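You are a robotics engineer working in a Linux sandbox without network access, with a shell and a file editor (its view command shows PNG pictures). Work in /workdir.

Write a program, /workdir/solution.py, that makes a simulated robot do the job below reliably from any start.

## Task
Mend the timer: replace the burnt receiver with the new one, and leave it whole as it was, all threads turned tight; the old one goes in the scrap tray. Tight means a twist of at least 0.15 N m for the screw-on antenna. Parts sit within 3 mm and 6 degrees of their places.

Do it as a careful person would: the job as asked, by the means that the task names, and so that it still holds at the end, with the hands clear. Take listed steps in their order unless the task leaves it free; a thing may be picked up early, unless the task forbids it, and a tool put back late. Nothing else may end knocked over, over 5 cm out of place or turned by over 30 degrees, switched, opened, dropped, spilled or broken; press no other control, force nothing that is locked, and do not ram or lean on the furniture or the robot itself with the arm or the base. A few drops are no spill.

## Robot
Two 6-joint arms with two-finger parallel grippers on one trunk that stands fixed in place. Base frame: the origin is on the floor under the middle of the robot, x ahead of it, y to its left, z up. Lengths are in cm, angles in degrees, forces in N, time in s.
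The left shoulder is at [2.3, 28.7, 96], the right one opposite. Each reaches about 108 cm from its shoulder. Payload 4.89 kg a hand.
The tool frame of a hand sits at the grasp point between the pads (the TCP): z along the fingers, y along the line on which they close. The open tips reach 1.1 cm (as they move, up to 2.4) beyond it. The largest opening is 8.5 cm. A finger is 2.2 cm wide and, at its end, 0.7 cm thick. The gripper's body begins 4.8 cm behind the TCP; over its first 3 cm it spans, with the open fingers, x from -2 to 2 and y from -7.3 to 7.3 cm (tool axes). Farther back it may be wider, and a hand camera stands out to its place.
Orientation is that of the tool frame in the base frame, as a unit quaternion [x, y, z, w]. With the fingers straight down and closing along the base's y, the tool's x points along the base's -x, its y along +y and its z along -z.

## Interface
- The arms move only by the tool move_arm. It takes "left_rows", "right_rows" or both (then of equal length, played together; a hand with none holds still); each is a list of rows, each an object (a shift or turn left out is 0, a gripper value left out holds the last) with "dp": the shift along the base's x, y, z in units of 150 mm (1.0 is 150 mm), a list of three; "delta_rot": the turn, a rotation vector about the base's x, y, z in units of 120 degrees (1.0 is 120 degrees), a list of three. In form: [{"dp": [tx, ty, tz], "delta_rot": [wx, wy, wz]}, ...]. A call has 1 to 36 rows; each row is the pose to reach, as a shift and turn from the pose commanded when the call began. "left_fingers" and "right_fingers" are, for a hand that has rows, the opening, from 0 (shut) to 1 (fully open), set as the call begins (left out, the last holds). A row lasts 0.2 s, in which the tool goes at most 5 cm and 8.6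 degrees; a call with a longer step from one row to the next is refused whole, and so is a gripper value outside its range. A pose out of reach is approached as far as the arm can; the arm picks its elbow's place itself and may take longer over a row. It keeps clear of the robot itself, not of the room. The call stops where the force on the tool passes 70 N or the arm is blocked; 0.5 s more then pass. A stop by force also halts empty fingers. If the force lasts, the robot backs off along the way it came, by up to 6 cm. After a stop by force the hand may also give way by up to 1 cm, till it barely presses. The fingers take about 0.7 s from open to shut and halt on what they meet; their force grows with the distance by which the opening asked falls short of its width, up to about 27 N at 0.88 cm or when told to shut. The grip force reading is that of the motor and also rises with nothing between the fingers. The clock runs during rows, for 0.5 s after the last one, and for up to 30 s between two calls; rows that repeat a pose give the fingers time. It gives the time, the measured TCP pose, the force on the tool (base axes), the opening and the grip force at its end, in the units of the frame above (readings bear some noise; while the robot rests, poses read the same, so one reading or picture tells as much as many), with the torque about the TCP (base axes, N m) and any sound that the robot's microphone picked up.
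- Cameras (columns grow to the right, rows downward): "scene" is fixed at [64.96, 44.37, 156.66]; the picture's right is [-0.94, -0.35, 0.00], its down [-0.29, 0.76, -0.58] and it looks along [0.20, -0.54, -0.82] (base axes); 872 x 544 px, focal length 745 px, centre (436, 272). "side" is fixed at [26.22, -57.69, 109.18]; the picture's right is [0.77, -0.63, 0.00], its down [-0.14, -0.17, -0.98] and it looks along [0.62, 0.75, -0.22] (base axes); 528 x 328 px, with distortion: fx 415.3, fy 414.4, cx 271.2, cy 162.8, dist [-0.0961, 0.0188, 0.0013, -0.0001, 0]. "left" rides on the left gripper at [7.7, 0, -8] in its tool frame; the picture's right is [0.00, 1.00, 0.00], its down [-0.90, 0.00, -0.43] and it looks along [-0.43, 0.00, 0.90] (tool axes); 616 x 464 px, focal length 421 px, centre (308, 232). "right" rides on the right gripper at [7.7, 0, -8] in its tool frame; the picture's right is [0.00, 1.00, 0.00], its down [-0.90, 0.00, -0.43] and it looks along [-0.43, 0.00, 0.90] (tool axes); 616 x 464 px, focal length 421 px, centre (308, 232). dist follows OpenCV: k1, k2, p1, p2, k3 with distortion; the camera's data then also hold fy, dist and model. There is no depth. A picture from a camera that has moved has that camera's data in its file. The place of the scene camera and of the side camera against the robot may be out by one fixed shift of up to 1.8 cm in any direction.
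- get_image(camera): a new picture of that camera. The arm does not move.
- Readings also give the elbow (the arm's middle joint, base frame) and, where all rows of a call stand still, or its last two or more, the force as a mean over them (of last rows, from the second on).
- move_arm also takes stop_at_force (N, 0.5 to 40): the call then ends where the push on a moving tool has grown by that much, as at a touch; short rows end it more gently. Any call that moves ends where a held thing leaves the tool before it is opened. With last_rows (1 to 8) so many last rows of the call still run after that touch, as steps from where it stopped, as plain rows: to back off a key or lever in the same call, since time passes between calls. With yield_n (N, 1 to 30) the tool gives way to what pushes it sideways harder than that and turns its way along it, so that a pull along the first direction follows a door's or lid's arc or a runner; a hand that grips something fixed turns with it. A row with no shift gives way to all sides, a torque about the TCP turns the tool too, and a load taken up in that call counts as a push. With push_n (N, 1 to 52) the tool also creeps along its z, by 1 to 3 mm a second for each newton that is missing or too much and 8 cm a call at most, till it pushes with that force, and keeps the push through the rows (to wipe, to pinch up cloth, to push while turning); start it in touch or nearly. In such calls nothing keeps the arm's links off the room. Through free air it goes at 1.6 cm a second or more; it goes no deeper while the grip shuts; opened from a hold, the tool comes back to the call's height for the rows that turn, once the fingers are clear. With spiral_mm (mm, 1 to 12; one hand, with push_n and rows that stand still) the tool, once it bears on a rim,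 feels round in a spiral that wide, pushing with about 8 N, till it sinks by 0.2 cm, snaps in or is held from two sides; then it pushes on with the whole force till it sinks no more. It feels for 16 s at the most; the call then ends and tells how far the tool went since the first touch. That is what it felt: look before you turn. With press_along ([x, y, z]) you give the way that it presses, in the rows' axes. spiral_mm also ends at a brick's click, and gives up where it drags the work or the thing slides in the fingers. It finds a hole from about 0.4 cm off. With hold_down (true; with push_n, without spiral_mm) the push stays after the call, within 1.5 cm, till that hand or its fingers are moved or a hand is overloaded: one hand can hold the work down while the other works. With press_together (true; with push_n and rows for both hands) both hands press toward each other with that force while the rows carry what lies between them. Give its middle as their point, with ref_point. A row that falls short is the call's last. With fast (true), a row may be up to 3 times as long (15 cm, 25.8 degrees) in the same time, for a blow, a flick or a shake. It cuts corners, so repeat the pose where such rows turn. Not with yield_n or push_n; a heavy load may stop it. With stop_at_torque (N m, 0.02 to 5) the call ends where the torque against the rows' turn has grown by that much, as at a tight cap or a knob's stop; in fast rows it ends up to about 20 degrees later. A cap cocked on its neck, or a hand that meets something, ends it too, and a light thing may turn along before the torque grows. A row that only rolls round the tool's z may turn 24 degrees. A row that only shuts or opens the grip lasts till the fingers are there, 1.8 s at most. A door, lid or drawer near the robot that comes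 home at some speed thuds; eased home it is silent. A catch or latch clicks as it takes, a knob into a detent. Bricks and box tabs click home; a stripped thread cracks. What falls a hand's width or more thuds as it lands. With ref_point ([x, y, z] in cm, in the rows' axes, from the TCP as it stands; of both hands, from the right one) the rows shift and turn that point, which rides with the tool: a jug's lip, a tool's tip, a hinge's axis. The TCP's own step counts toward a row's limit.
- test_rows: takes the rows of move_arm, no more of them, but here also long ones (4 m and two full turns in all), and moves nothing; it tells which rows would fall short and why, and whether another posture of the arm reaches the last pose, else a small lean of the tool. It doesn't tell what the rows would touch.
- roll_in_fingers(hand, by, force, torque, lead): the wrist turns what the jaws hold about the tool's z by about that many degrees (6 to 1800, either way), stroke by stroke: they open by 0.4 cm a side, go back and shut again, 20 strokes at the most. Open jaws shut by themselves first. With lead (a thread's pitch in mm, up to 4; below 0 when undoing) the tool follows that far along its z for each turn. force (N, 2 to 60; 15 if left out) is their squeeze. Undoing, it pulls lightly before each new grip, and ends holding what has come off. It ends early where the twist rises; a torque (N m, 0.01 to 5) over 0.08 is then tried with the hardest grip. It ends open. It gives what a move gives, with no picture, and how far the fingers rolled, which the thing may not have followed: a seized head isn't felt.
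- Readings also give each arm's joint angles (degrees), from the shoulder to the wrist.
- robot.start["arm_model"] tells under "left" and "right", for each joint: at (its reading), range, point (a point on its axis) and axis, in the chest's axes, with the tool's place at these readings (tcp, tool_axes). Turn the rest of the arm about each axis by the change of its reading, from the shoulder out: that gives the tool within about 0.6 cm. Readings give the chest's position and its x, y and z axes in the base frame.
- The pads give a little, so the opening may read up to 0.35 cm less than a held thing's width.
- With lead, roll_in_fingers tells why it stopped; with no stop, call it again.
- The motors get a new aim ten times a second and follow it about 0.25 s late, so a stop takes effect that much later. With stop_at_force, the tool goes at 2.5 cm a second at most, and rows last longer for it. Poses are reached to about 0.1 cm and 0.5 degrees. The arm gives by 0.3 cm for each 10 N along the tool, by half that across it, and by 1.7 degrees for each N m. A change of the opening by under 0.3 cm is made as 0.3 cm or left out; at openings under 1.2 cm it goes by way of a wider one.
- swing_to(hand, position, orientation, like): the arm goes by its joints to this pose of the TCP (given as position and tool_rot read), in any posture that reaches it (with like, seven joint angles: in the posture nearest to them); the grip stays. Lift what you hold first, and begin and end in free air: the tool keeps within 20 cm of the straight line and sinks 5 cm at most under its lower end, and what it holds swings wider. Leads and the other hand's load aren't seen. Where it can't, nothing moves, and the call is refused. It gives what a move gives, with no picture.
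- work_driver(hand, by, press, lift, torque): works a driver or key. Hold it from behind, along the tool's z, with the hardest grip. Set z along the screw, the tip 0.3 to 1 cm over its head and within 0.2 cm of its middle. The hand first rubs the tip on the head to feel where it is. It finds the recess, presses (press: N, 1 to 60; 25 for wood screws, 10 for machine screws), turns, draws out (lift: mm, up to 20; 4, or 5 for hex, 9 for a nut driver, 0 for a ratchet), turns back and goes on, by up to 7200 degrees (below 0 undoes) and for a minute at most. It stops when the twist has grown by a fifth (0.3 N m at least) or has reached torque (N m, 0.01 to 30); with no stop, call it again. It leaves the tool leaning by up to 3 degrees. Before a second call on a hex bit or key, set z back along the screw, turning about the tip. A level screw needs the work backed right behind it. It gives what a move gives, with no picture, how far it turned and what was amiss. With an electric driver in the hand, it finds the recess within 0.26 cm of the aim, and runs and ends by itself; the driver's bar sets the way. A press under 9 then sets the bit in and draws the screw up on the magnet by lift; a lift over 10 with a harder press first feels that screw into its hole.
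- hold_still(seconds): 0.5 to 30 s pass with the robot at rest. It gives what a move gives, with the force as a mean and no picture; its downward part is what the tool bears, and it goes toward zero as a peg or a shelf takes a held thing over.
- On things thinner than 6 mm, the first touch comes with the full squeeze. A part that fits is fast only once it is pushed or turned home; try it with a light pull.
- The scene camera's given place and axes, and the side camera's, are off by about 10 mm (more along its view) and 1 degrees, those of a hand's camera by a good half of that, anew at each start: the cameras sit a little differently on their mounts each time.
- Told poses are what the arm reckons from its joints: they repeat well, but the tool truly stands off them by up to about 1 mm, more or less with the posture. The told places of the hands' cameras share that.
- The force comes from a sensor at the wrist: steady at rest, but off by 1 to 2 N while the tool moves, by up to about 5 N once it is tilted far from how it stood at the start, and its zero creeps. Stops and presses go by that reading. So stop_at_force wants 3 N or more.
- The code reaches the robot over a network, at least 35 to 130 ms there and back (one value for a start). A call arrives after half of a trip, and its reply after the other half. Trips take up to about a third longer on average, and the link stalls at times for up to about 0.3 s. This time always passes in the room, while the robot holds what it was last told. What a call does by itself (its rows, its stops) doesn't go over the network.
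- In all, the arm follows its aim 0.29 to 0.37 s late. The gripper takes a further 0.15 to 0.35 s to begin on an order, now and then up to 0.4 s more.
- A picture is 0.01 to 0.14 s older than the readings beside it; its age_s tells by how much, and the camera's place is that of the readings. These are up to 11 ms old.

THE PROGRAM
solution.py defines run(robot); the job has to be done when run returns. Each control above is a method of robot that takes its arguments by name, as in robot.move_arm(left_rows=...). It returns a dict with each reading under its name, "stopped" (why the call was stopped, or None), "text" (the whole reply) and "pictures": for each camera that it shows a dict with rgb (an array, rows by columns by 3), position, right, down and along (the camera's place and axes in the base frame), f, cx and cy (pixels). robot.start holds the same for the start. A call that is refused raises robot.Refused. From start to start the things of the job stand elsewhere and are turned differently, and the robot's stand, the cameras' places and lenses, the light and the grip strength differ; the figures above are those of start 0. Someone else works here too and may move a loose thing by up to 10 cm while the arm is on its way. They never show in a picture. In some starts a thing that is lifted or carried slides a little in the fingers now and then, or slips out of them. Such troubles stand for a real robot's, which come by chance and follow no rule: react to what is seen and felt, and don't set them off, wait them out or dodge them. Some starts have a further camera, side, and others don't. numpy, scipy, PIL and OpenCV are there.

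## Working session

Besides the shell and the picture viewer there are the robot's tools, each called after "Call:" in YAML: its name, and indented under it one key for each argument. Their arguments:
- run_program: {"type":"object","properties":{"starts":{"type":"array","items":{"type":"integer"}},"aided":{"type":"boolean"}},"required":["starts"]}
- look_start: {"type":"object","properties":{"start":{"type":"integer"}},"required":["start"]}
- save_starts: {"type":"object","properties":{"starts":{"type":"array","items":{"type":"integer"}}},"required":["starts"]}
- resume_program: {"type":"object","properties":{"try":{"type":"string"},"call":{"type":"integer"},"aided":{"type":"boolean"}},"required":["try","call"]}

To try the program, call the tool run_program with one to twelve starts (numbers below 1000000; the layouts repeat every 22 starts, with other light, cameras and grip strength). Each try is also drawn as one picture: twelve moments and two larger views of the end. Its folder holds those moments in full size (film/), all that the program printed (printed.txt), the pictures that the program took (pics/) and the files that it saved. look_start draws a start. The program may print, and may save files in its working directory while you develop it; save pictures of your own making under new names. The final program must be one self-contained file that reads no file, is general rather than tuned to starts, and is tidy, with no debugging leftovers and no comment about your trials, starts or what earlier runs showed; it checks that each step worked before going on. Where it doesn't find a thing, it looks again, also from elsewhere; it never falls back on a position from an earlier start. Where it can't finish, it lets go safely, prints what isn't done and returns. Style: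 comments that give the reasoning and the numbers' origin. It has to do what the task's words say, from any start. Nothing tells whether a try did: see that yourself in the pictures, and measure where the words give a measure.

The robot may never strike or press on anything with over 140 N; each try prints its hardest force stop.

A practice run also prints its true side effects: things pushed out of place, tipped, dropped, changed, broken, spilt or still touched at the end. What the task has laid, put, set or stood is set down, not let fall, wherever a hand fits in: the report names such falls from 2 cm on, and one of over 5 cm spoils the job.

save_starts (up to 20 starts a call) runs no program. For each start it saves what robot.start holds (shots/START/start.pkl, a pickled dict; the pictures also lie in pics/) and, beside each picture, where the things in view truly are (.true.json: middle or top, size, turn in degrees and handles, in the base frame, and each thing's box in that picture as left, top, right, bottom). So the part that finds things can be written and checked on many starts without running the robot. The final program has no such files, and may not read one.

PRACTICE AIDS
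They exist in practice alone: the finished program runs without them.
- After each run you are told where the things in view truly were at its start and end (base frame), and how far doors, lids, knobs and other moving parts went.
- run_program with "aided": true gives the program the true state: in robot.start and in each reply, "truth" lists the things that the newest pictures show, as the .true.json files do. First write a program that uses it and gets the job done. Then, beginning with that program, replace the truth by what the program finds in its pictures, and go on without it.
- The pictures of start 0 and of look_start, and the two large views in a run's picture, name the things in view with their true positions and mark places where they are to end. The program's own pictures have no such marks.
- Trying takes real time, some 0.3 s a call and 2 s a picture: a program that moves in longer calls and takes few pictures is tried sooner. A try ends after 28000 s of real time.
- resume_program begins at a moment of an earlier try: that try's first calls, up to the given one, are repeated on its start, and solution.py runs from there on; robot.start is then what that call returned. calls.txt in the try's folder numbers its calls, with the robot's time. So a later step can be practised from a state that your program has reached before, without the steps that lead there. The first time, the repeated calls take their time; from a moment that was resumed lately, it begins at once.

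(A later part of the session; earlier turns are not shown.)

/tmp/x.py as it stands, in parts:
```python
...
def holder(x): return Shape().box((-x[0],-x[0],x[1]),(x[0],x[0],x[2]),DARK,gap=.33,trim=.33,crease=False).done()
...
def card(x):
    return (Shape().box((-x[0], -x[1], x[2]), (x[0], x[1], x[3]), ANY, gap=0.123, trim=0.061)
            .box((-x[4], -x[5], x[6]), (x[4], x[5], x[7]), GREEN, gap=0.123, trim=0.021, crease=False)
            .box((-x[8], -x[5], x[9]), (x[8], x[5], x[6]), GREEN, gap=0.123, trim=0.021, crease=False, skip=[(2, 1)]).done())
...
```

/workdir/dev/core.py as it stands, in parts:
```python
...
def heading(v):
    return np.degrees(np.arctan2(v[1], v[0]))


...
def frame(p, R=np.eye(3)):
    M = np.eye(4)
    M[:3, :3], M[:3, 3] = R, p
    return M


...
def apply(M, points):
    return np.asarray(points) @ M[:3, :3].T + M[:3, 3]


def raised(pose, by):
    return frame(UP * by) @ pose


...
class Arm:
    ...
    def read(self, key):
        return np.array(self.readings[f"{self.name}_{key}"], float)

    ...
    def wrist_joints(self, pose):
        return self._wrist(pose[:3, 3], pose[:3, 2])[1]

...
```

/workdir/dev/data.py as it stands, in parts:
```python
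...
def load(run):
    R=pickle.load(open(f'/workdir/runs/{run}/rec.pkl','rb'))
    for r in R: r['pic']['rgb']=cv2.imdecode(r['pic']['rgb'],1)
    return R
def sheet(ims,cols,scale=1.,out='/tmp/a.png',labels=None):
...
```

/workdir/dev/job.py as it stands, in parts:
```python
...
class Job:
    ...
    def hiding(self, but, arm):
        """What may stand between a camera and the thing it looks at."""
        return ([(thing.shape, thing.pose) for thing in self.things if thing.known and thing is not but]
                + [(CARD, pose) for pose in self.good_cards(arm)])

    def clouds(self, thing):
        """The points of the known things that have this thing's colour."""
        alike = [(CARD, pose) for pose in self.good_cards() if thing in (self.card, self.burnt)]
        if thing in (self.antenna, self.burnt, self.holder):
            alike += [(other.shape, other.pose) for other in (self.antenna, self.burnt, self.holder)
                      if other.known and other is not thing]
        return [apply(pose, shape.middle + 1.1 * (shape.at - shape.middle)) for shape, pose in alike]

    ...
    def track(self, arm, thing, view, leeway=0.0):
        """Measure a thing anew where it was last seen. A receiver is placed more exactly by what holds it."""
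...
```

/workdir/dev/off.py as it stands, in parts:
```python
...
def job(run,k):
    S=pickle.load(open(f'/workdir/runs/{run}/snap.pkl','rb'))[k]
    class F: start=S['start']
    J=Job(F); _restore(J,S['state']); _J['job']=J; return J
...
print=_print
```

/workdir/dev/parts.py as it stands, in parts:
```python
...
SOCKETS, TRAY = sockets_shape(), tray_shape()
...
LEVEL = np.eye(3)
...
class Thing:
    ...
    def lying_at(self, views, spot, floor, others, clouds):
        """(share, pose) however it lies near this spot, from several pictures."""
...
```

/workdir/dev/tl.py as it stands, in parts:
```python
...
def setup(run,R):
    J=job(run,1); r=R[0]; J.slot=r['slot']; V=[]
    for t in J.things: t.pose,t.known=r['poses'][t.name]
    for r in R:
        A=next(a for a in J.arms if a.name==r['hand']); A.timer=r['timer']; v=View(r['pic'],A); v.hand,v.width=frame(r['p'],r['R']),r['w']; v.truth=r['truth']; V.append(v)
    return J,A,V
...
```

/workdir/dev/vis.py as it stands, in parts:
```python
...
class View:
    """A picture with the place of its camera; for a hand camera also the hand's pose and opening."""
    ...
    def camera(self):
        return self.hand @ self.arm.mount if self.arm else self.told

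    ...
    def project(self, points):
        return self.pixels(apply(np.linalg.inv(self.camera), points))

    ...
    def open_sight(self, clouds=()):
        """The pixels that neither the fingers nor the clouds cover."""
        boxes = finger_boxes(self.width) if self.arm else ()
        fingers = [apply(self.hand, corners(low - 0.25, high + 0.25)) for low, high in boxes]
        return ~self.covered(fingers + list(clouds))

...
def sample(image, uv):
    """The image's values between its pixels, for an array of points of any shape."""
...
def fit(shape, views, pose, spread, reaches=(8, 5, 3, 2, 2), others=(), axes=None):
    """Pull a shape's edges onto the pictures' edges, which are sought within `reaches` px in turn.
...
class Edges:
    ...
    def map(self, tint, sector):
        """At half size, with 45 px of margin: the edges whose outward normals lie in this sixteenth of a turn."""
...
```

```bash
cd /workdir/dev; cat off.py; python3 - <<'EOF'
import pickle,glob,os,numpy as np,json,re
np.set_printoptions(precision=2,suppress=True)
Z=[]
for d in sorted(glob.glob('/workdir/runs/02[578]_*')):
    S=pickle.load(open(d+'/snap.pkl','rb'))[1]; st=S['state']; R=pickle.load(open(d+'/rec.pkl','rb'))
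    L=[t for r in R for t in r['truth'] if 'leaflet' in t['name'] and 'centre' in t]
    T=st['timer']; c=np.linalg.inv(T)@np.r_[L[0]['centre'],1]; yaw=L[0]['yaw']+90-np.degrees(np.arctan2(T[1,0],T[0,0]))
    z=[round(a['timer'][2,3]-74,2) for a in st['arms'].values() if a['timer'] is not None]; Z.append(z)
    print(os.path.basename(d),'leaflet',np.array(st['map']['leaflet']),'true centre',c[:3],'slope %.2f'%-np.tan(np.radians(yaw)),'foot@y0 %.1f'%(c[0]+np.tan(np.radians(yaw))*c[1]),'z',z)
print(L[0]); Z=np.array([z for z in Z if len(z)==2]); print(Z.mean(0),Z.std(0),Z.mean(1).std(),np.corrcoef(Z.T)[0,1])
m=S['start']['arm_model']['right']; print(m['at'],m['range'])
EOF
```

```text
import pickle,sys,time
exec(open('/workdir/solution.py').read())
def job(run,k):
    S=pickle.load(open(f'/workdir/runs/{run}/snap.pkl','rb'))[k]
    class F: start=S['start']
    J=Job(F); _restore(J,S['state']); _J['job']=J; return J
def gs(g): return g and (rotvec(g.pose[:3,:3]@DOWN).round(0).tolist(),g.opening)
print=_print
025_start54 leaflet [ 0.1  14.72] true centre [24.48 -5.66 13.29] slope 0.10 foot@y0 25.1 z [np.float64(0.07), np.float64(0.01)]
025_start55 leaflet [-0.04 18.41] true centre [28.05 11.73 13.27] slope -0.04 foot@y0 28.5 z [np.float64(0.11), np.float64(0.03)]
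025_start56 leaflet [ 0.02 18.18] true centre [28.48 -3.7  13.29] slope 0.02 foot@y0 28.6 z [np.float64(0.06), np.float64(0.01)]
025_start57 leaflet [-0.12 10.75] true centre [19.79 10.13 13.22] slope -0.13 foot@y0 21.1 z [np.float64(0.02), np.float64(0.08)]
025_start58 leaflet [ 0.38 13.22] true centre [16.44 -3.24 13.28] slope -0.11 foot@y0 16.1 z [np.float64(0.02)]
025_start59 leaflet [ 0.12 14.23] true centre [25.06  3.12 13.22] slope 0.12 foot@y0 24.7 z [np.float64(0.08)]
025_start60 leaflet [-0.4  24.93] true centre [18.7  -2.06 13.2 ] slope -0.09 foot@y0 18.5 z [np.float64(0.05), np.float64(0.1)]
025_start61 leaflet [ 0.02 17.41] true centre [27.92  9.17 13.37] slope 0.02 foot@y0 27.8 z [np.float64(-0.06), np.float64(-0.07)]
025_start62 leaflet [-0.02 33.94] true centre [20.42 11.38 13.26] slope -0.09 foot@y0 21.4 z [np.float64(0.03), np.float64(0.04)]
025_start63 leaflet [-0.28  9.24] true centre [21.44 -5.67 13.31] slope -0.27 foot@y0 19.9 z [np.float64(0.04), np.float64(-0.01)]
025_start64 leaflet [ 0.04 11.7 ] true centre [21.82 -4.93 13.21] slope 0.05 foot@y0 22.1 z [np.float64(0.01), np.float64(0.09)]
025_start65 leaflet [ 0.02 28.8 ] true centre [15.98  6.81 13.36] slope 0.01 foot@y0 15.9 z [np.float64(0.02), np.float64(-0.06)]
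027_start1 leaflet [-0.08 16.54] true centre [26.51  5.   13.27] slope -0.07 foot@y0 26.9 z [np.float64(0.05), np.float64(0.03)]
027_start12 leaflet [ 0.02 18.18] true centre [28.52 -3.61 13.22] slope 0.01 foot@y0 28.6 z [np.float64(0.08), np.float64(0.08)]
027_start14 leaflet [ 0.4  12.49] true centre [16.4  -3.35 13.34] slope -0.10 foot@y0 16.1 z [np.float64(-0.04)]
027_start17 leaflet [ 0.02 17.17] true centre [27.73  9.3  13.24] slope 0.02 foot@y0 27.5 z [np.float64(-0.1), np.float64(0.06)]
027_start20 leaflet [ 0.04 11.66] true centre [21.79 -4.86 13.29] slope 0.05 foot@y0 22.0 z [np.float64(-0.07), np.float64(0.01)]
027_start4 leaflet [ 0.14 10.24] true centre [21.91  9.15 13.28] slope 0.14 foot@y0 20.6 z [np.float64(0.02), np.float64(0.02)]
027_start65 leaflet [ 0.02 28.75] true centre [15.96  6.78 13.3 ] slope 0.02 foot@y0 15.9 z [np.float64(0.02), np.float64(0.0)]
027_start8 leaflet [-0.02 12.83] true centre [23.23  4.34 13.35] slope -0.02 foot@y0 23.3 z [np.float64(-0.11), np.float64(-0.05)]
028_start66 leaflet [ 0.12 15.16] true centre [26.34  5.97 13.35] slope 0.12 foot@y0 25.6 z [np.float64(-0.04), np.float64(-0.05)]
028_start67 leaflet [-0.08 16.54] true centre [26.5   4.93 13.31] slope -0.07 foot@y0 26.8 z [np.float64(-0.01), np.float64(-0.01)]
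028_start68 leaflet [-0.2  11.15] true centre [20.41  6.37 13.32] slope -0.19 foot@y0 21.6 z [np.float64(0.03), np.float64(-0.02)]
028_start69 leaflet [-0.08  9.2 ] true centre [19.31  2.08 13.26] slope -0.07 foot@y0 19.5 z [np.float64(-0.04), np.float64(0.04)]
028_start70 leaflet [ 0.14 10.25] true centre [21.89  9.04 13.25] slope 0.14 foot@y0 20.6 z [np.float64(-0.03), np.float64(0.05)]
028_start71 leaflet [-0.1  33.24] true centre [20.36 13.12 13.05] slope 0.19 foot@y0 17.8 z [np.float64(0.05), np.float64(0.25)]
028_start72 leaflet [0.08 9.19] true centre [18.92 -7.28 13.27] slope 0.07 foot@y0 19.4 z [np.float64(0.04), np.float64(0.03)]
028_start73 leaflet [ 0.08 15.17] true centre [25.78  3.27 13.16] slope 0.07 foot@y0 25.6 z [np.float64(0.05), np.float64(0.14)]
028_start74 leaflet [-0.02 12.91] true centre [23.22  4.35 13.3 ] slope -0.02 foot@y0 23.3 z [np.float64(0.07), np.float64(-0.0)]
028_start75 leaflet [0.  7.5] true centre [17.82  8.32 13.19] slope -0.00 foot@y0 17.8 z [np.float64(0.01), np.float64(0.11)]
028_start76 leaflet [ 0.1  14.75] true centre [24.55 -5.69 13.35] slope 0.10 foot@y0 25.1 z [np.float64(0.09), np.float64(-0.05)]
028_start77 leaflet [-0.04 18.5 ] true centre [28.21 11.49 13.31] slope -0.03 foot@y0 28.6 z [np.float64(0.03), np.float64(-0.01)]
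{'name': 'lap timer leaflet', 'centre': [115.6, 6.6, 87.3], 'size': [42.0, 19.3, 26.5], 'yaw': -88.0, 'tilt': 0, 'foot_top_z': [74.0, 100.5]}
[0.02 0.03] [0.05 0.07] 0.04751431350771464 0.2300955921859025
[3.03, -6.77, 0.0, 98.38, 91.61, 89.97, 3.04] [[-170.0, 170.0], [-95.0, 112.0], [0.0, 0.0], [2.0, 164.0], [-66.0, 273.0], [-170.0, 170.0], [-175.0, 175.0]]
```

View /workdir/runs/028_start71/film/07_197s.png

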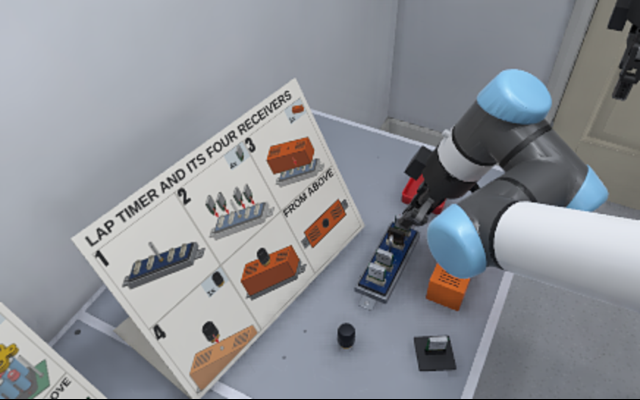

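```bash
cd /workdir/dev; cat > lf.py <<'EOF'
exec(open('/workdir/dev/tl.py').read().split("if __name__")[0])
def views_of(run):
    R=[r for r in load(run)]; J=job(run,1); V=[]
    for r in R:
        if r['tag']!='find_timer': break
        A=next(a for a in J.arms if a.name==r['hand'])
        if A not in J.able: continue
        v=View(r['pic'],A); v.hand,v.width=frame(r['p'],r['R']),r['w']; V.append(v)
    L=[t for r in R for t in r['truth'] if 'leaflet' in t['name'] and 'centre' in t]
    T=J.timer; L=min(L,key=lambda t:np.linalg.norm(T[:3,3]-t['centre'])); c=apply(np.linalg.inv(T),L['centre']); yaw=np.radians(L['yaw']+90-heading(T[:3,0]))
    return J,V,(-np.tan(yaw),c[0]+np.tan(yaw)*c[1]-10.3/np.cos(yaw),c[1])
if __name__=='__main__':
    ims=[]
    for run in sys.argv[1:]:
        J,V,true=views_of(run); g=J.map.grid; cells=np.stack(np.meshgrid(g,g,[0.],indexing='ij'),-1)[:,:,0]
        W=[v for v in V if v.camera[2,3]>J.table+30]
        for v in W[:2]:
            uv=v.project(apply(J.timer,cells)); im=(sample(v.smooth,uv)*(sample(np.pad(v.open_sight()[3:-3,3:-3],3).astype(np.uint8)*255,uv)>250)[...,None]).astype(np.uint8); ims.append(im[::-1,::-1])
        m=np.dstack([J.map.bare*255]*3).astype(np.uint8); x=np.clip(np.round((true[0]*g+true[1]+40)*4).astype(int),0,319); m[x,np.arange(320)]=(255,0,0); ims.append(m[::-1,::-1])
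    sheet(ims,6,.75)
EOF
python3 lf.py 028_start71 025_start65 025_start62 025_start60 025_start58 028_start75
```

```text
(no output)
```

View /tmp/a.png

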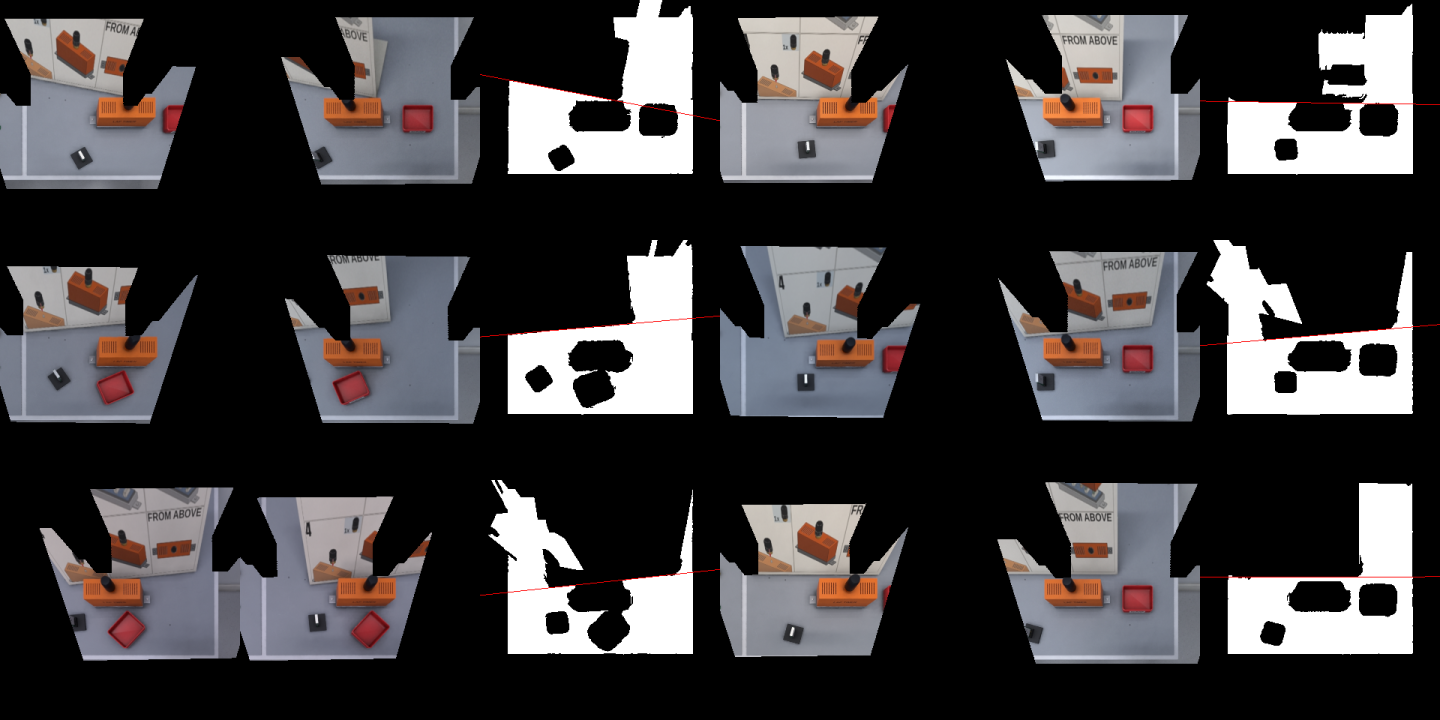

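```bash
cd /workdir/dev
cat > /tmp/t1.py <<'EOF'
exec(open('/workdir/dev/tl.py').read().split("if __name__")[0])
A=load('028_start71')
for k in (24,26):
    J,arm,(v,)=setup('028_start71',[A[k]]); t=J.tray
    for dz in (0,-.1,-.2,-.3):
        for zs in (.096,.3):
            P,s=fit(t.shape,[v],raised(t.pose,dz),[.4,.4,zs,0,0,4],(7,3,2,2),J.hiding(t,arm),LEVEL); print(k,dz,zs,P[:3,3],round(s,2))
A=load('028_start66')
J,arm,V=setup('028_start66',A[73:76]); t=J.card
print([ (x['name'],x['centre'],x['tilt'],x['yaw']) for x in V[0].truth if x['name'] in('receiver','card holder')], J.holder.pose[:3,3])
spot=np.array([74.71,19.2,75.45])
for nm in ('stale','fresh','none'):
    if nm=='fresh':
        try: J.card.known=False; J.track(arm,J.holder,V[1]); print(J.holder.pose[:3,3])
        except Astray as e: print(e)
    if nm=='none': J.holder.known=False
    s,P=t.lying_at(V,spot,arm.timer[2,3],J.hiding(t,arm)+[(SOCKETS,arm.timer)],J.clouds(t)); print(nm,s,apply(P,t.shape.middle),P[:3,2])
sheet([v.rgb.astype(np.uint8) for v in V]+[(t.mask(v)*255).astype(np.uint8) for v in V],3,.7)
EOF
python3 /tmp/t1.py
```

```text
24 0 0.096 [ 76.81 -19.05  74.24] 0.52
24 0 0.3 [ 77.01 -19.06  73.99] 0.81
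24 -0.1 0.096 [ 76.91 -19.05  74.12] 0.62
24 -0.1 0.3 [ 77.02 -19.06  73.98] 0.81
24 -0.2 0.096 [ 76.99 -19.05  74.01] 0.81
24 -0.2 0.3 [ 77.03 -19.06  73.97] 0.8
24 -0.3 0.096 [ 77.04 -19.06  73.96] 0.8
24 -0.3 0.3 [ 77.04 -19.06  73.96] 0.8
26 0 0.096 [ 76.95 -19.01  74.24] 0.52
26 0 0.3 [ 77.06 -19.    74.04] 0.82
26 -0.1 0.096 [ 77.04 -18.99  74.08] 0.82
26 -0.1 0.3 [ 77.06 -19.    74.04] 0.82
26 -0.2 0.096 [ 77.06 -19.    74.03] 0.82
26 -0.2 0.3 [ 77.07 -19.    74.03] 0.82
26 -0.3 0.096 [ 77.08 -19.01  74.  ] 0.82
26 -0.3 0.3 [ 77.07 -19.    74.03] 0.82
[('receiver', [82.5, 5.8, 78.1], 0, -90.0), ('receiver', [82.5, 2.6, 78.1], 0, -90.0), ('receiver', [74.8, 19.2, 76.8], 35, -78.0), ('card holder', [75.2, 18.2, 74.7], 0, -76.0)] [74.05 18.45 73.92]
stale 0.0 [72.14 22.55 75.54] [0.06 0.72 0.7 ]
the holder is not where it was
fresh 0.0 [72.59 22.43 75.35] [-0.08  0.72  0.69]
none 0.0 [72.59 22.43 75.35] [-0.08  0.72  0.69]
```

View /tmp/a.png

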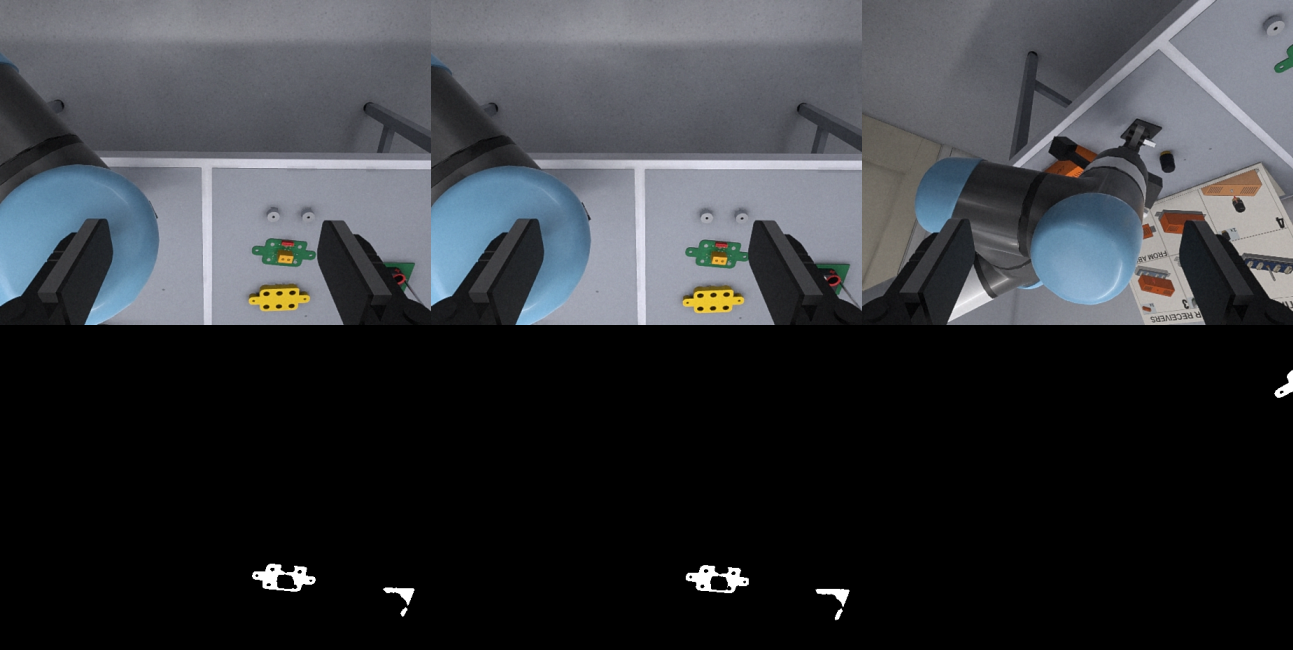

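```bash
cd /workdir/dev; cat > /tmp/t2.py <<'EOF'
exec(open('/workdir/dev/tl.py').read().split("if __name__")[0])
A=load('028_start66'); J=job('028_start66',1); L,R=J.arms
print(L.base,L.hand,L.upper,L.fore,L.link,L.offset)
for k in (43,44,45,50,51,56,57,62,63,64,69,70,71):
    r=A[k]; W=R.wrist_joints(frame(r['p'],r['R'])); print(k,r['hand'],r['p'],'tilt %.0f'%np.degrees(np.arccos(-r['R'][2,2])),W.round(0).tolist(),np.linalg.norm(W[:,:2]-[51.95,33.6],axis=1))
# closest approach in everyday runs, and shortfalls anywhere
import re
for d in sorted(glob.glob('/workdir/runs/0[12]*')):
    if not os.path.exists(d+'/log.txt'): continue
    n=[]
    for l in open(d+'/log.txt'):
        m=re.search(r' ([lr]) #(\d+) .* e\[(.*?)\]',l)
        if m and 'stopped' not in l and np.linalg.norm(np.array(m.group(3).split(),float))>.45: n.append((m.group(1),m.group(2),round(float(np.linalg.norm(np.array(m.group(3).split(),float))),1)))
    if n: print(os.path.basename(d),n[:8])
EOF
python3 /tmp/t2.py
```

```text
[ 6.01 41.99 95.99] 24.209152999966115 42.502680934923454 39.205697516877294 9.993474207653394 -13.397377575592435
43 right [68.17 17.47 86.1 ] tilt 44 [[53.0, 23.0, 104.0], [46.0, 17.0, 100.0], [55.0, 7.0, 100.0]] [10.27 17.86 26.52]
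44 right [68.08 17.31 82.15] tilt 44 [[52.0, 23.0, 100.0], [46.0, 16.0, 96.0], [55.0, 7.0, 96.0]] [10.72 18.31 26.92]
45 right [70.05 18.95 80.44] tilt 46 [[54.0, 25.0, 97.0], [47.0, 18.0, 93.0], [57.0, 9.0, 93.0]] [ 9.14 16.12 25.35]
50 right [68.79 20.18 83.56] tilt 55 [[49.0, 23.0, 97.0], [44.0, 18.0, 91.0], [54.0, 8.0, 91.0]] [10.65 17.89 25.19]
51 right [68.63 20.   78.1 ] tilt 55 [[49.0, 22.0, 92.0], [44.0, 17.0, 86.0], [53.0, 8.0, 86.0]] [11.5  18.56 25.91]
56 right [68.87 20.37 83.54] tilt 56 [[49.0, 24.0, 97.0], [44.0, 18.0, 91.0], [54.0, 9.0, 91.0]] [ 9.97 17.34 24.55]
57 right [68.61 20.28 78.08] tilt 55 [[49.0, 24.0, 92.0], [44.0, 18.0, 86.0], [53.0, 9.0, 86.0]] [10.46 17.79 24.91]
62 right [68.84 20.34 83.34] tilt 55 [[49.0, 24.0, 97.0], [44.0, 18.0, 91.0], [54.0, 9.0, 91.0]] [10.03 17.43 24.71]
63 right [68.75 20.32 78.34] tilt 55 [[49.0, 23.0, 92.0], [44.0, 18.0, 86.0], [54.0, 9.0, 86.0]] [10.51 17.79 25.07]
64 right [69.27 20.14 78.26] tilt 55 [[50.0, 23.0, 92.0], [44.0, 18.0, 86.0], [54.0, 8.0, 86.0]] [10.52 17.65 25.28]
69 right [68.45 14.11 86.96] tilt 38 [[56.0, 21.0, 106.0], [48.0, 15.0, 104.0], [57.0, 5.0, 104.0]] [12.78 19.14 29.22]
70 right [68.37 13.97 83.2 ] tilt 38 [[55.0, 21.0, 102.0], [48.0, 15.0, 100.0], [57.0, 5.0, 100.0]] [12.93 19.32 29.38]
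71 right [71.43 17.88 80.23] tilt 41 [[57.0, 25.0, 98.0], [50.0, 19.0, 96.0], [60.0, 9.0, 96.0]] [ 9.84 14.97 25.74]
016_start11 [('r', '174', 0.5)]
016_start6 [('l', '174', 0.5)]
019_start19 [('l', '184', 0.8), ('l', '200', 0.8), ('l', '216', 0.8), ('l', '232', 0.8), ('l', '248', 0.8), ('l', '264', 0.8)]
020_start19 [('l', '185', 0.8), ('l', '187', 0.5)]
023_start21 [('l', '265', 0.7), ('l', '266', 0.7), ('l', '267', 0.6)]
025_start55 [('r', '179', 0.6), ('r', '180', 0.6), ('r', '181', 0.6), ('r', '182', 0.5)]
027_start4 [('l', '186', 0.5), ('l', '187', 0.5)]
027_start65 [('l', '188', 2.1)]
027_start8 [('l', '191', 1.9)]
028_start66 [('r', '165', 3.8), ('r', '167', 3.9), ('r', '172', 2.5), ('r', '173', 2.5), ('r', '183', 2.5), ('r', '185', 2.5), ('r', '187', 2.5), ('r', '188', 2.5)]
028_start70 [('l', '181', 0.8), ('l', '182', 0.8), ('l', '183', 0.8), ('l', '184', 0.8), ('l', '195', 0.5), ('l', '196', 0.5), ('l', '197', 0.5), ('l', '198', 0.6)]
028_start73 [('l', '182', 0.6), ('l', '183', 0.6), ('l', '184', 0.6)]
```

```bash
cd /workdir/dev; grep -E "#(17[89]|18[0-9]|19[4-9]) " ../runs/028_start70/log.txt | cut -c1-170; grep -E "#(17[89]|18[0-3]) " ../runs/025_start55/log.txt | cut -c1-170;  grep -E "#(18[2-5]) " ../runs/019_start19/log.txt | cut -c1-170
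```

```text
    l #178 t329.4 n2  p[87.58  4.85 83.72] e[ 0.03 -0.1  -0.35] F[-24.8  11.4   7.8] Mz-0.02 w2.72  
    l #179 t330.3 n1  p[87.58  4.85 83.72] e[ 0.03 -0.1  -0.05] F[-24.6  11.8  10.8] Mz-0.02 w2.72  
    l #180 t332.4 n1 {'left_fingers': 0.49} p[87.57  4.85 83.72] e[ 0.02 -0.1  -0.05] F[-0.2 -0.2  0.6] Mz0.0 w4.2  
    l #181 t333.4 n1  p[88.17  4.61 83.33] e[ 0.62 -0.34 -0.44] F[-0.1  0.   0.5] Mz0.01 w4.2  
    l #182 t334.3 n1 {'left_fingers': 0.49} p[88.16  4.6  83.33] e[ 0.61 -0.35 -0.44] F[-0.2 -0.1  0.7] Mz0.0 w4.2  
    l #183 t337.0 n10  p[88.13  4.62 82.86] e[ 0.61 -0.35 -0.42] F[-0.4 -0.1 -0.2] Mz0.01 w4.2  
    l #184 t338.3 n1 {'left_fingers': 0.0} p[88.    4.45 82.98] e[ 0.48 -0.52 -0.3 ] F[-2.2 -2.   1.5] Mz0.02 w2.72  
    l #185 t339.7 n20 {'op_at_torque': 0.12} p[87.66  4.28 82.99] e[ 0.14 -0.69 -0.21] F[-2.5  0.2  0.7] Mz0.0 w2.72 stopped in row 3 (left hand): the torque grew by the 
    l #186 t340.6 n1  p[87.62  4.27 82.99] e[-0.04 -0.01  0.  ] F[-4.2  0.   1.2] Mz0.05 w2.72  
    l #187 t341.6 n1  p[87.56  4.26 82.97] e[-0.1  -0.02 -0.02] F[-5.3  0.5  1.4] Mz0.05 w2.72  
    l #188 t342.5 n1  p[87.51  4.25 82.97] e[-0.15 -0.03 -0.02] F[-9.1  0.5  1.3] Mz0.09 w2.72  
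    l #189 t343.4 n1  p[87.47  4.26 82.97] e[-0.19 -0.02 -0.02] F[-7.4  0.3  0.6] Mz0.08 w2.72  
    l #194 t348.0 n1  p[87.27  4.31 82.96] e[-0.39  0.03 -0.03] F[-16.9   5.5   1.9] Mz0.2 w2.72  
    l #195 t348.9 n1  p[87.21  4.32 82.96] e[-0.45  0.04 -0.03] F[-21.    7.3   5.4] Mz0.21 w2.72  
    l #196 t349.9 n1  p[87.17  4.35 82.96] e[-0.49  0.07 -0.03] F[-21.5   5.9   2.7] Mz0.2 w2.72  
    l #197 t350.8 n1  p[87.14  4.39 82.95] e[-0.52  0.11 -0.04] F[-24.1   8.2   3.2] Mz0.19 w2.72  
    l #198 t351.7 n1  p[87.1   4.42 82.95] e[-0.56  0.14 -0.04] F[-28.    9.1   4.2] Mz0.26 w2.72  
    l #199 t353.9 n1 {'left_fingers': 0.49} p[87.09  4.43 82.95] e[-0.57  0.15 -0.04] F[ 0.1 -0.3  0.7] Mz0.01 w4.16  
    r #178 t325.7 n1 {'ight_fingers': 0.49} p[87.5  -5.   83.75] e[ 0.09  0.04 -0.12] F[ 1.2 -0.4  1.1] Mz-0.01 w4.2  
    r #179 t326.6 n1  p[87.1  -5.33 83.48] e[-0.31 -0.29 -0.39] F[ 1.5 -0.2  0.6] Mz0.0 w4.2  
    r #180 t327.6 n1 {'ight_fingers': 0.49} p[87.08 -5.31 83.45] e[-0.33 -0.27 -0.42] F[1.5 0.2 0.5] Mz0.01 w4.2  
    r #181 t330.5 n11  p[87.12 -5.28 82.94] e[-0.35 -0.28 -0.4 ] F[ 1.4 -0.3  0.9] Mz0.01 w4.2  
    r #182 t332.6 n1 {'ight_fingers': 0.0} p[87.16 -4.96 83.  ] e[-0.31  0.04 -0.34] F[4.3 5.5 1.4] Mz0.02 w2.73  
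    r #183 t334.8 n20 {'op_at_torque': 0.12} p[87.34 -4.76 82.99] e[-0.13  0.24 -0.27] F[ 2.4  0.1 -0.4] Mz-0.02 w2.73 stopped in row 4 (right hand): the torque grew by t
    l #182 t373.5 n4 {'left_fingers': 0.0} p[87.69 10.66 82.11] e[ 0.01  0.02 -0.02] F[-1.1 -0.8  0.7] Mz0.01 w0.0  
    l #183 t376.6 n13 {'top_at_force': 3.5} p[88.75 11.35 77.39] e[-0.23 -0.04  0.87] F[-0.6 -0.4  1.9] Mz0.0 w0.0 stopped in row 12 (left hand): the force on the tool ch
    l #184 t381.5 n21 {'push_n': 4, 'press_along': ''} p[88.68 -0.67 76.59] e[-0.07 -0.02 -0.8 ] F[-1.7  3.7  5. ] Mz-0.01 w0.0  
    l #185 t383.2 n5  p[87.62 -1.34 81.28] e[ 0.05 -0.05 -0.15] F[ 0.1 -0.2 -0.6] Mz0.01 w0.0  
```

```bash
cd /workdir/dev; for r in 028_start70 025_start55 028_start73 027_start4; do echo == $r; awk '/STEP antenna_on/{f=1} f' ../runs/$r/log.txt | awk '/measure_hold/{f=1} f' | grep -v "^   pic" | cut -c1-165 | head -14; done; echo; grep -c "STEP antenna_on" ../runs/02[578]*/log.txt | grep -v ":1"; for r in 028_start70 025_start55; do  awk '/STEP antenna_on/{f=1} f' ../runs/$r/log.txt | grep -E "torque grew|RESULT|!!" | cut -c1-140; done
```

```text
== 028_start70
   measure_hold hold [-0.06 -0.    0.78] antenna at [87.52  4.94 87.62] yaw 0.1 tilt 0.3 ERR [ 0.02 -0.06 -0.08] dyaw -13.9 truetilt 0 share 0.52 0.1s
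    l #172 t305.9 n7 {'top_at_force': 5} p[87.48  5.   85.7 ] e[ 0.    0.   -0.01] F[ 0.  -0.1  0.5] Mz0.0 w2.76  
   measure_hold hold [-0.07 -0.01  0.8 ] antenna at [87.55  5.   84.89] yaw 0.1 tilt 0.3 ERR [ 0.05 -0.   -0.01] dyaw -13.9 truetilt 1 share 0.73 0.2s
    l #174 t307.5 n3 {'top_at_force': 5} p[87.49  5.   84.71] e[ 0.04  0.03 -0.03] F[0.  0.  0.8] Mz0.01 w2.76  
    l #175 t309.4 n7 {'top_at_force': 4} p[87.5   4.97 83.87] e[0.09 0.02 0.21] F[ 1.  -0.6  1.3] Mz0.03 w2.76 stopped in row 7 (left hand): the force on the tool ch
    l #176 t326.8 n3 {'push_n': 10, 'spiral_mm': 5, 'press_along': ''} p[87.55  4.95 83.77] e[ 0.05 -0.02 -0.1 ] F[ 0.  -1.4  7.5] Mz0.02 w2.76  
    l #177 t328.2 n4 {'op_at_torque': 0.12} p[87.57  4.86 83.72] e[ 0.02 -0.09 -0.05] F[-20.9  11.1  11.9] Mz0.03 w2.72  
    l #178 t329.4 n2  p[87.58  4.85 83.72] e[ 0.03 -0.1  -0.35] F[-24.8  11.4   7.8] Mz-0.02 w2.72  
    l #179 t330.3 n1  p[87.58  4.85 83.72] e[ 0.03 -0.1  -0.05] F[-24.6  11.8  10.8] Mz-0.02 w2.72  
    l #180 t332.4 n1 {'left_fingers': 0.49} p[87.57  4.85 83.72] e[ 0.02 -0.1  -0.05] F[-0.2 -0.2  0.6] Mz0.0 w4.2  
    l #181 t333.4 n1  p[88.17  4.61 83.33] e[ 0.62 -0.34 -0.44] F[-0.1  0.   0.5] Mz0.01 w4.2  
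    l #182 t334.3 n1 {'left_fingers': 0.49} p[88.16  4.6  83.33] e[ 0.61 -0.35 -0.44] F[-0.2 -0.1  0.7] Mz0.0 w4.2  
    l #183 t337.0 n10  p[88.13  4.62 82.86] e[ 0.61 -0.35 -0.42] F[-0.4 -0.1 -0.2] Mz0.01 w4.2  
    l #184 t338.3 n1 {'left_fingers': 0.0} p[88.    4.45 82.98] e[ 0.48 -0.52 -0.3 ] F[-2.2 -2.   1.5] Mz0.02 w2.72  
== 025_start55
   measure_hold hold [-0.02  0.01  0.6 ] antenna at [87.48 -5.02 84.88] yaw -45.1 tilt 0.5 ERR [ 0.08 -0.02  0.08] dyaw 15.9 truetilt 0 share 0.80 0.1s
    r #171 t300.3 n3 {'top_at_force': 5} p[87.47 -4.96 84.64] e[0.04 0.02 0.02] F[1.  0.4 0.6] Mz0.01 w2.75  
    r #172 t302.1 n7 {'top_at_force': 4} p[87.5  -5.02 83.74] e[0.09 0.   0.26] F[ 3.3 -0.7 -3.8] Mz0.01 w2.75 stopped in row 6 (right hand): the force on the tool c
    r #173 t319.4 n3 {'push_n': 10, 'spiral_mm': 5, 'press_along': ''} p[87.41 -5.04 83.77] e[-0.09 -0.02  0.03] F[ 0.1 -0.7  7.7] Mz-0.01 w2.75  
    r #174 t320.3 n1  p[87.41 -5.04 83.77] e[ 0.   0.  -0.1] F[12.9  7.2  3.1] Mz-0.01 w2.75  
    r #175 t321.9 n4 {'op_at_torque': 0.12} p[87.48 -5.02 83.75] e[ 0.07  0.02 -0.12] F[16.6  8.8  3. ] Mz0.02 w2.75  
    r #176 t323.0 n2  p[87.48 -5.02 83.75] e[ 0.07  0.02 -0.42] F[17.1  9.  -1.9] Mz0.0 w2.75  
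    r #177 t324.0 n1  p[87.48 -5.02 83.75] e[ 0.07  0.02 -0.12] F[16.4  8.4  3.2] Mz-0.01 w2.75  
    r #178 t325.7 n1 {'ight_fingers': 0.49} p[87.5  -5.   83.75] e[ 0.09  0.04 -0.12] F[ 1.2 -0.4  1.1] Mz-0.01 w4.2  
    r #179 t326.6 n1  p[87.1  -5.33 83.48] e[-0.31 -0.29 -0.39] F[ 1.5 -0.2  0.6] Mz0.0 w4.2  
    r #180 t327.6 n1 {'ight_fingers': 0.49} p[87.08 -5.31 83.45] e[-0.33 -0.27 -0.42] F[1.5 0.2 0.5] Mz0.01 w4.2  
    r #181 t330.5 n11  p[87.12 -5.28 82.94] e[-0.35 -0.28 -0.4 ] F[ 1.4 -0.3  0.9] Mz0.01 w4.2  
    r #182 t332.6 n1 {'ight_fingers': 0.0} p[87.16 -4.96 83.  ] e[-0.31  0.04 -0.34] F[4.3 5.5 1.4] Mz0.02 w2.73  
    r #183 t334.8 n20 {'op_at_torque': 0.12} p[87.34 -4.76 82.99] e[-0.13  0.24 -0.27] F[ 2.4  0.1 -0.4] Mz-0.02 w2.73 stopped in row 4 (right hand): the torque grew
== 028_start73
   measure_hold hold [-0.03  0.01  0.68] antenna at [82.44  5.03 87.8 ] yaw -0.2 tilt 0.1 ERR [0.04 0.03 0.1 ] dyaw -16.2 truetilt 0 share 0.48 0.1s
    l #173 t319.8 n7 {'top_at_force': 5} p[82.49  5.04 85.66] e[-0.06  0.    0.03] F[ 0.  -0.2  0.5] Mz-0.03 w2.76  
   measure_hold hold [0.02 0.02 0.59] antenna at [82.47  5.06 85.06] yaw -0.2 tilt 0.2 ERR [-0.03  0.06  0.16] dyaw -16.2 truetilt 0 share 0.70 0.1s
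    l #175 t321.6 n4 {'top_at_force': 5} p[82.55  4.98 84.59] e[-0.03 -0.03  0.02] F[ 0.3 -0.1  0.5] Mz0.0 w2.76  
    l #176 t323.4 n7 {'top_at_force': 4} p[82.51  5.01 83.88] e[-0.04 -0.03  0.39] F[-0.3  0.   0.7] Mz0.02 w2.76 stopped in row 6 (left hand): the force on the tool
    l #177 t340.8 n3 {'push_n': 10, 'spiral_mm': 5, 'press_along': ''} p[82.48  5.01 83.85] e[-0.03  0.   -0.03] F[ 0.9 -1.1  6.8] Mz0.01 w2.76  
    l #178 t342.4 n4 {'op_at_torque': 0.12} p[82.49  5.02 83.83] e[ 0.01  0.01 -0.02] F[ 6.1 -3.8 10.4] Mz-0.01 w2.76  
    l #179 t343.6 n2  p[82.49  5.02 83.83] e[ 0.01  0.01 -0.32] F[ 6.6 -4.7  5.7] Mz-0.03 w2.76  
    l #180 t344.6 n1  p[82.49  5.02 83.83] e[ 0.01  0.01 -0.02] F[ 8.3 -3.7  7.3] Mz0.0 w2.76  
    l #181 t346.8 n1 {'left_fingers': 0.49} p[82.48  5.   83.81] e[ 0.   -0.01 -0.04] F[ 0.4 -0.5  0.1] Mz-0.03 w4.21  
    l #182 t347.8 n1  p[82.26  5.11 83.34] e[-0.22  0.1  -0.51] F[0.3 0.6 0.4] Mz0.01 w4.21  
    l #183 t348.8 n1 {'left_fingers': 0.49} p[82.23  5.1  83.31] e[-0.25  0.09 -0.54] F[0.3 0.5 0.5] Mz0.01 w4.21  
    l #184 t351.6 n10  p[82.28  5.11 82.82] e[-0.23  0.08 -0.54] F[ 1.  -0.3  2.7] Mz-0.05 w4.21  
    l #185 t353.2 n1 {'left_fingers': 0.0} p[82.33  5.17 83.  ] e[-0.18  0.14 -0.36] F[0.7 0.6 3.8] Mz-0.01 w2.76  
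== 027_start4
   measure_hold hold [-0.05  0.    1.45] antenna at [87.4   4.97 86.91] yaw -0.1 tilt 0.1 ERR [-0.   -0.03  0.01] dyaw -15.1 truetilt 0 share 0.52 0.1s
    l #177 t306.2 n6 {'top_at_force': 5} p[87.5   4.99 86.37] e[-0.04 -0.03 -0.02] F[ 0.9  0.6 -0.9] Mz0.0 w2.75  
   measure_hold hold [-0.03  0.01  1.42] antenna at [87.53  5.   84.94] yaw -0.1 tilt 0.3 ERR [0.03 0.   0.04] dyaw -15.1 truetilt 0 share 0.76 0.2s
    l #179 t307.6 n3 {'top_at_force': 5} p[87.5   4.97 85.4 ] e[-0.01 -0.04 -0.01] F[-0.2  0.6 -0.6] Mz-0.01 w2.75  
    l #180 t309.6 n7 {'top_at_force': 4} p[87.54  4.98 84.5 ] e[ 0.06 -0.05  0.2 ] F[0.  0.3 0.4] Mz-0.01 w2.75 stopped in row 7 (left hand): the force on the tool c
    l #181 t326.8 n3 {'push_n': 10, 'spiral_mm': 5, 'press_along': ''} p[87.49  4.95 84.44] e[-0.05 -0.03 -0.06] F[ 1.6 -0.3  6.6] Mz-0.01 w2.75  
    l #182 t328.3 n4 {'op_at_torque': 0.12} p[87.5   4.95 84.42] e[ 0.01  0.   -0.02] F[-9.7  6.7  6.6] Mz0.02 w2.75  
    l #183 t329.3 n2  p[87.5   4.95 84.42] e[ 0.01  0.   -0.32] F[-9.8  6.5  2.3] Mz0.0 w2.75  
    l #184 t330.2 n1  p[87.5   4.95 84.42] e[ 0.01  0.   -0.02] F[-10.4   6.8   7.5] Mz0.0 w2.75  
    l #185 t332.1 n1 {'left_fingers': 0.49} p[87.49  4.96 84.42] e[ 0.    0.01 -0.02] F[ 0.4 -0.1 -0.3] Mz0.0 w4.23  
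    l #186 t332.9 n1  p[87.71  4.76 84.08] e[ 0.22 -0.19 -0.36] F[ 0.1  1.2 -0.1] Mz-0.01 w4.23  
    l #187 t333.8 n1 {'left_fingers': 0.49} p[87.72  4.76 84.1 ] e[ 0.23 -0.19 -0.34] F[0.  1.3 0.1] Mz0.0 w4.23  
    l #188 t336.2 n9  p[87.76  4.85 83.01] e[ 0.26 -0.15 -0.3 ] F[ 0.6  0.6 -0.7] Mz-0.01 w4.23  
    l #189 t338.1 n1 {'left_fingers': 0.0} p[87.66  4.77 82.99] e[ 0.16 -0.23 -0.32] F[-1.9 -0.6  0.2] Mz0.0 w2.75  

../runs/025_start56/log.txt:2
../runs/025_start65/log.txt:0
../runs/028_start66/log.txt:0
    l #185 t339.7 n20 {'op_at_torque': 0.12} p[87.66  4.28 82.99] e[ 0.14 -0.69 -0.21] F[-2.5  0.2  0.7] Mz0.0 w2.72 stopped in row 3 (left 
    l #226 t431.5 n20 {'op_at_torque': 0.12} p[87.52  5.02 83.17] e[-0.    0.05 -0.03] F[-1.8 -0.2  1.9] Mz-0.16 w2.76 stopped in row 18 (le
   antenna_on RESULT antenna at [87.52  4.95 82.65] yaw 0.2 tilt 0.4 ERR [ 0.02 -0.05  0.05] dyaw 16.2 truetilt 0 share 0.84 0.9s
    r #183 t334.8 n20 {'op_at_torque': 0.12} p[87.34 -4.76 82.99] e[-0.13  0.24 -0.27] F[ 2.4  0.1 -0.4] Mz-0.02 w2.73 stopped in row 4 (rig
    r #224 t425.6 n20 {'op_at_torque': 0.12} p[87.51 -5.07 83.36] e[ 0.04 -0.07  0.1 ] F[ 1.2 -1.4  0.7] Mz-0.11 w2.79 stopped in row 17 (ri
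   antenna_on RESULT antenna at [87.47 -5.02 82.71] yaw -45.2 tilt 0.5 ERR [-0.03 -0.02  0.11] dyaw -33.2 truetilt 0 share 0.90 0.9s
```

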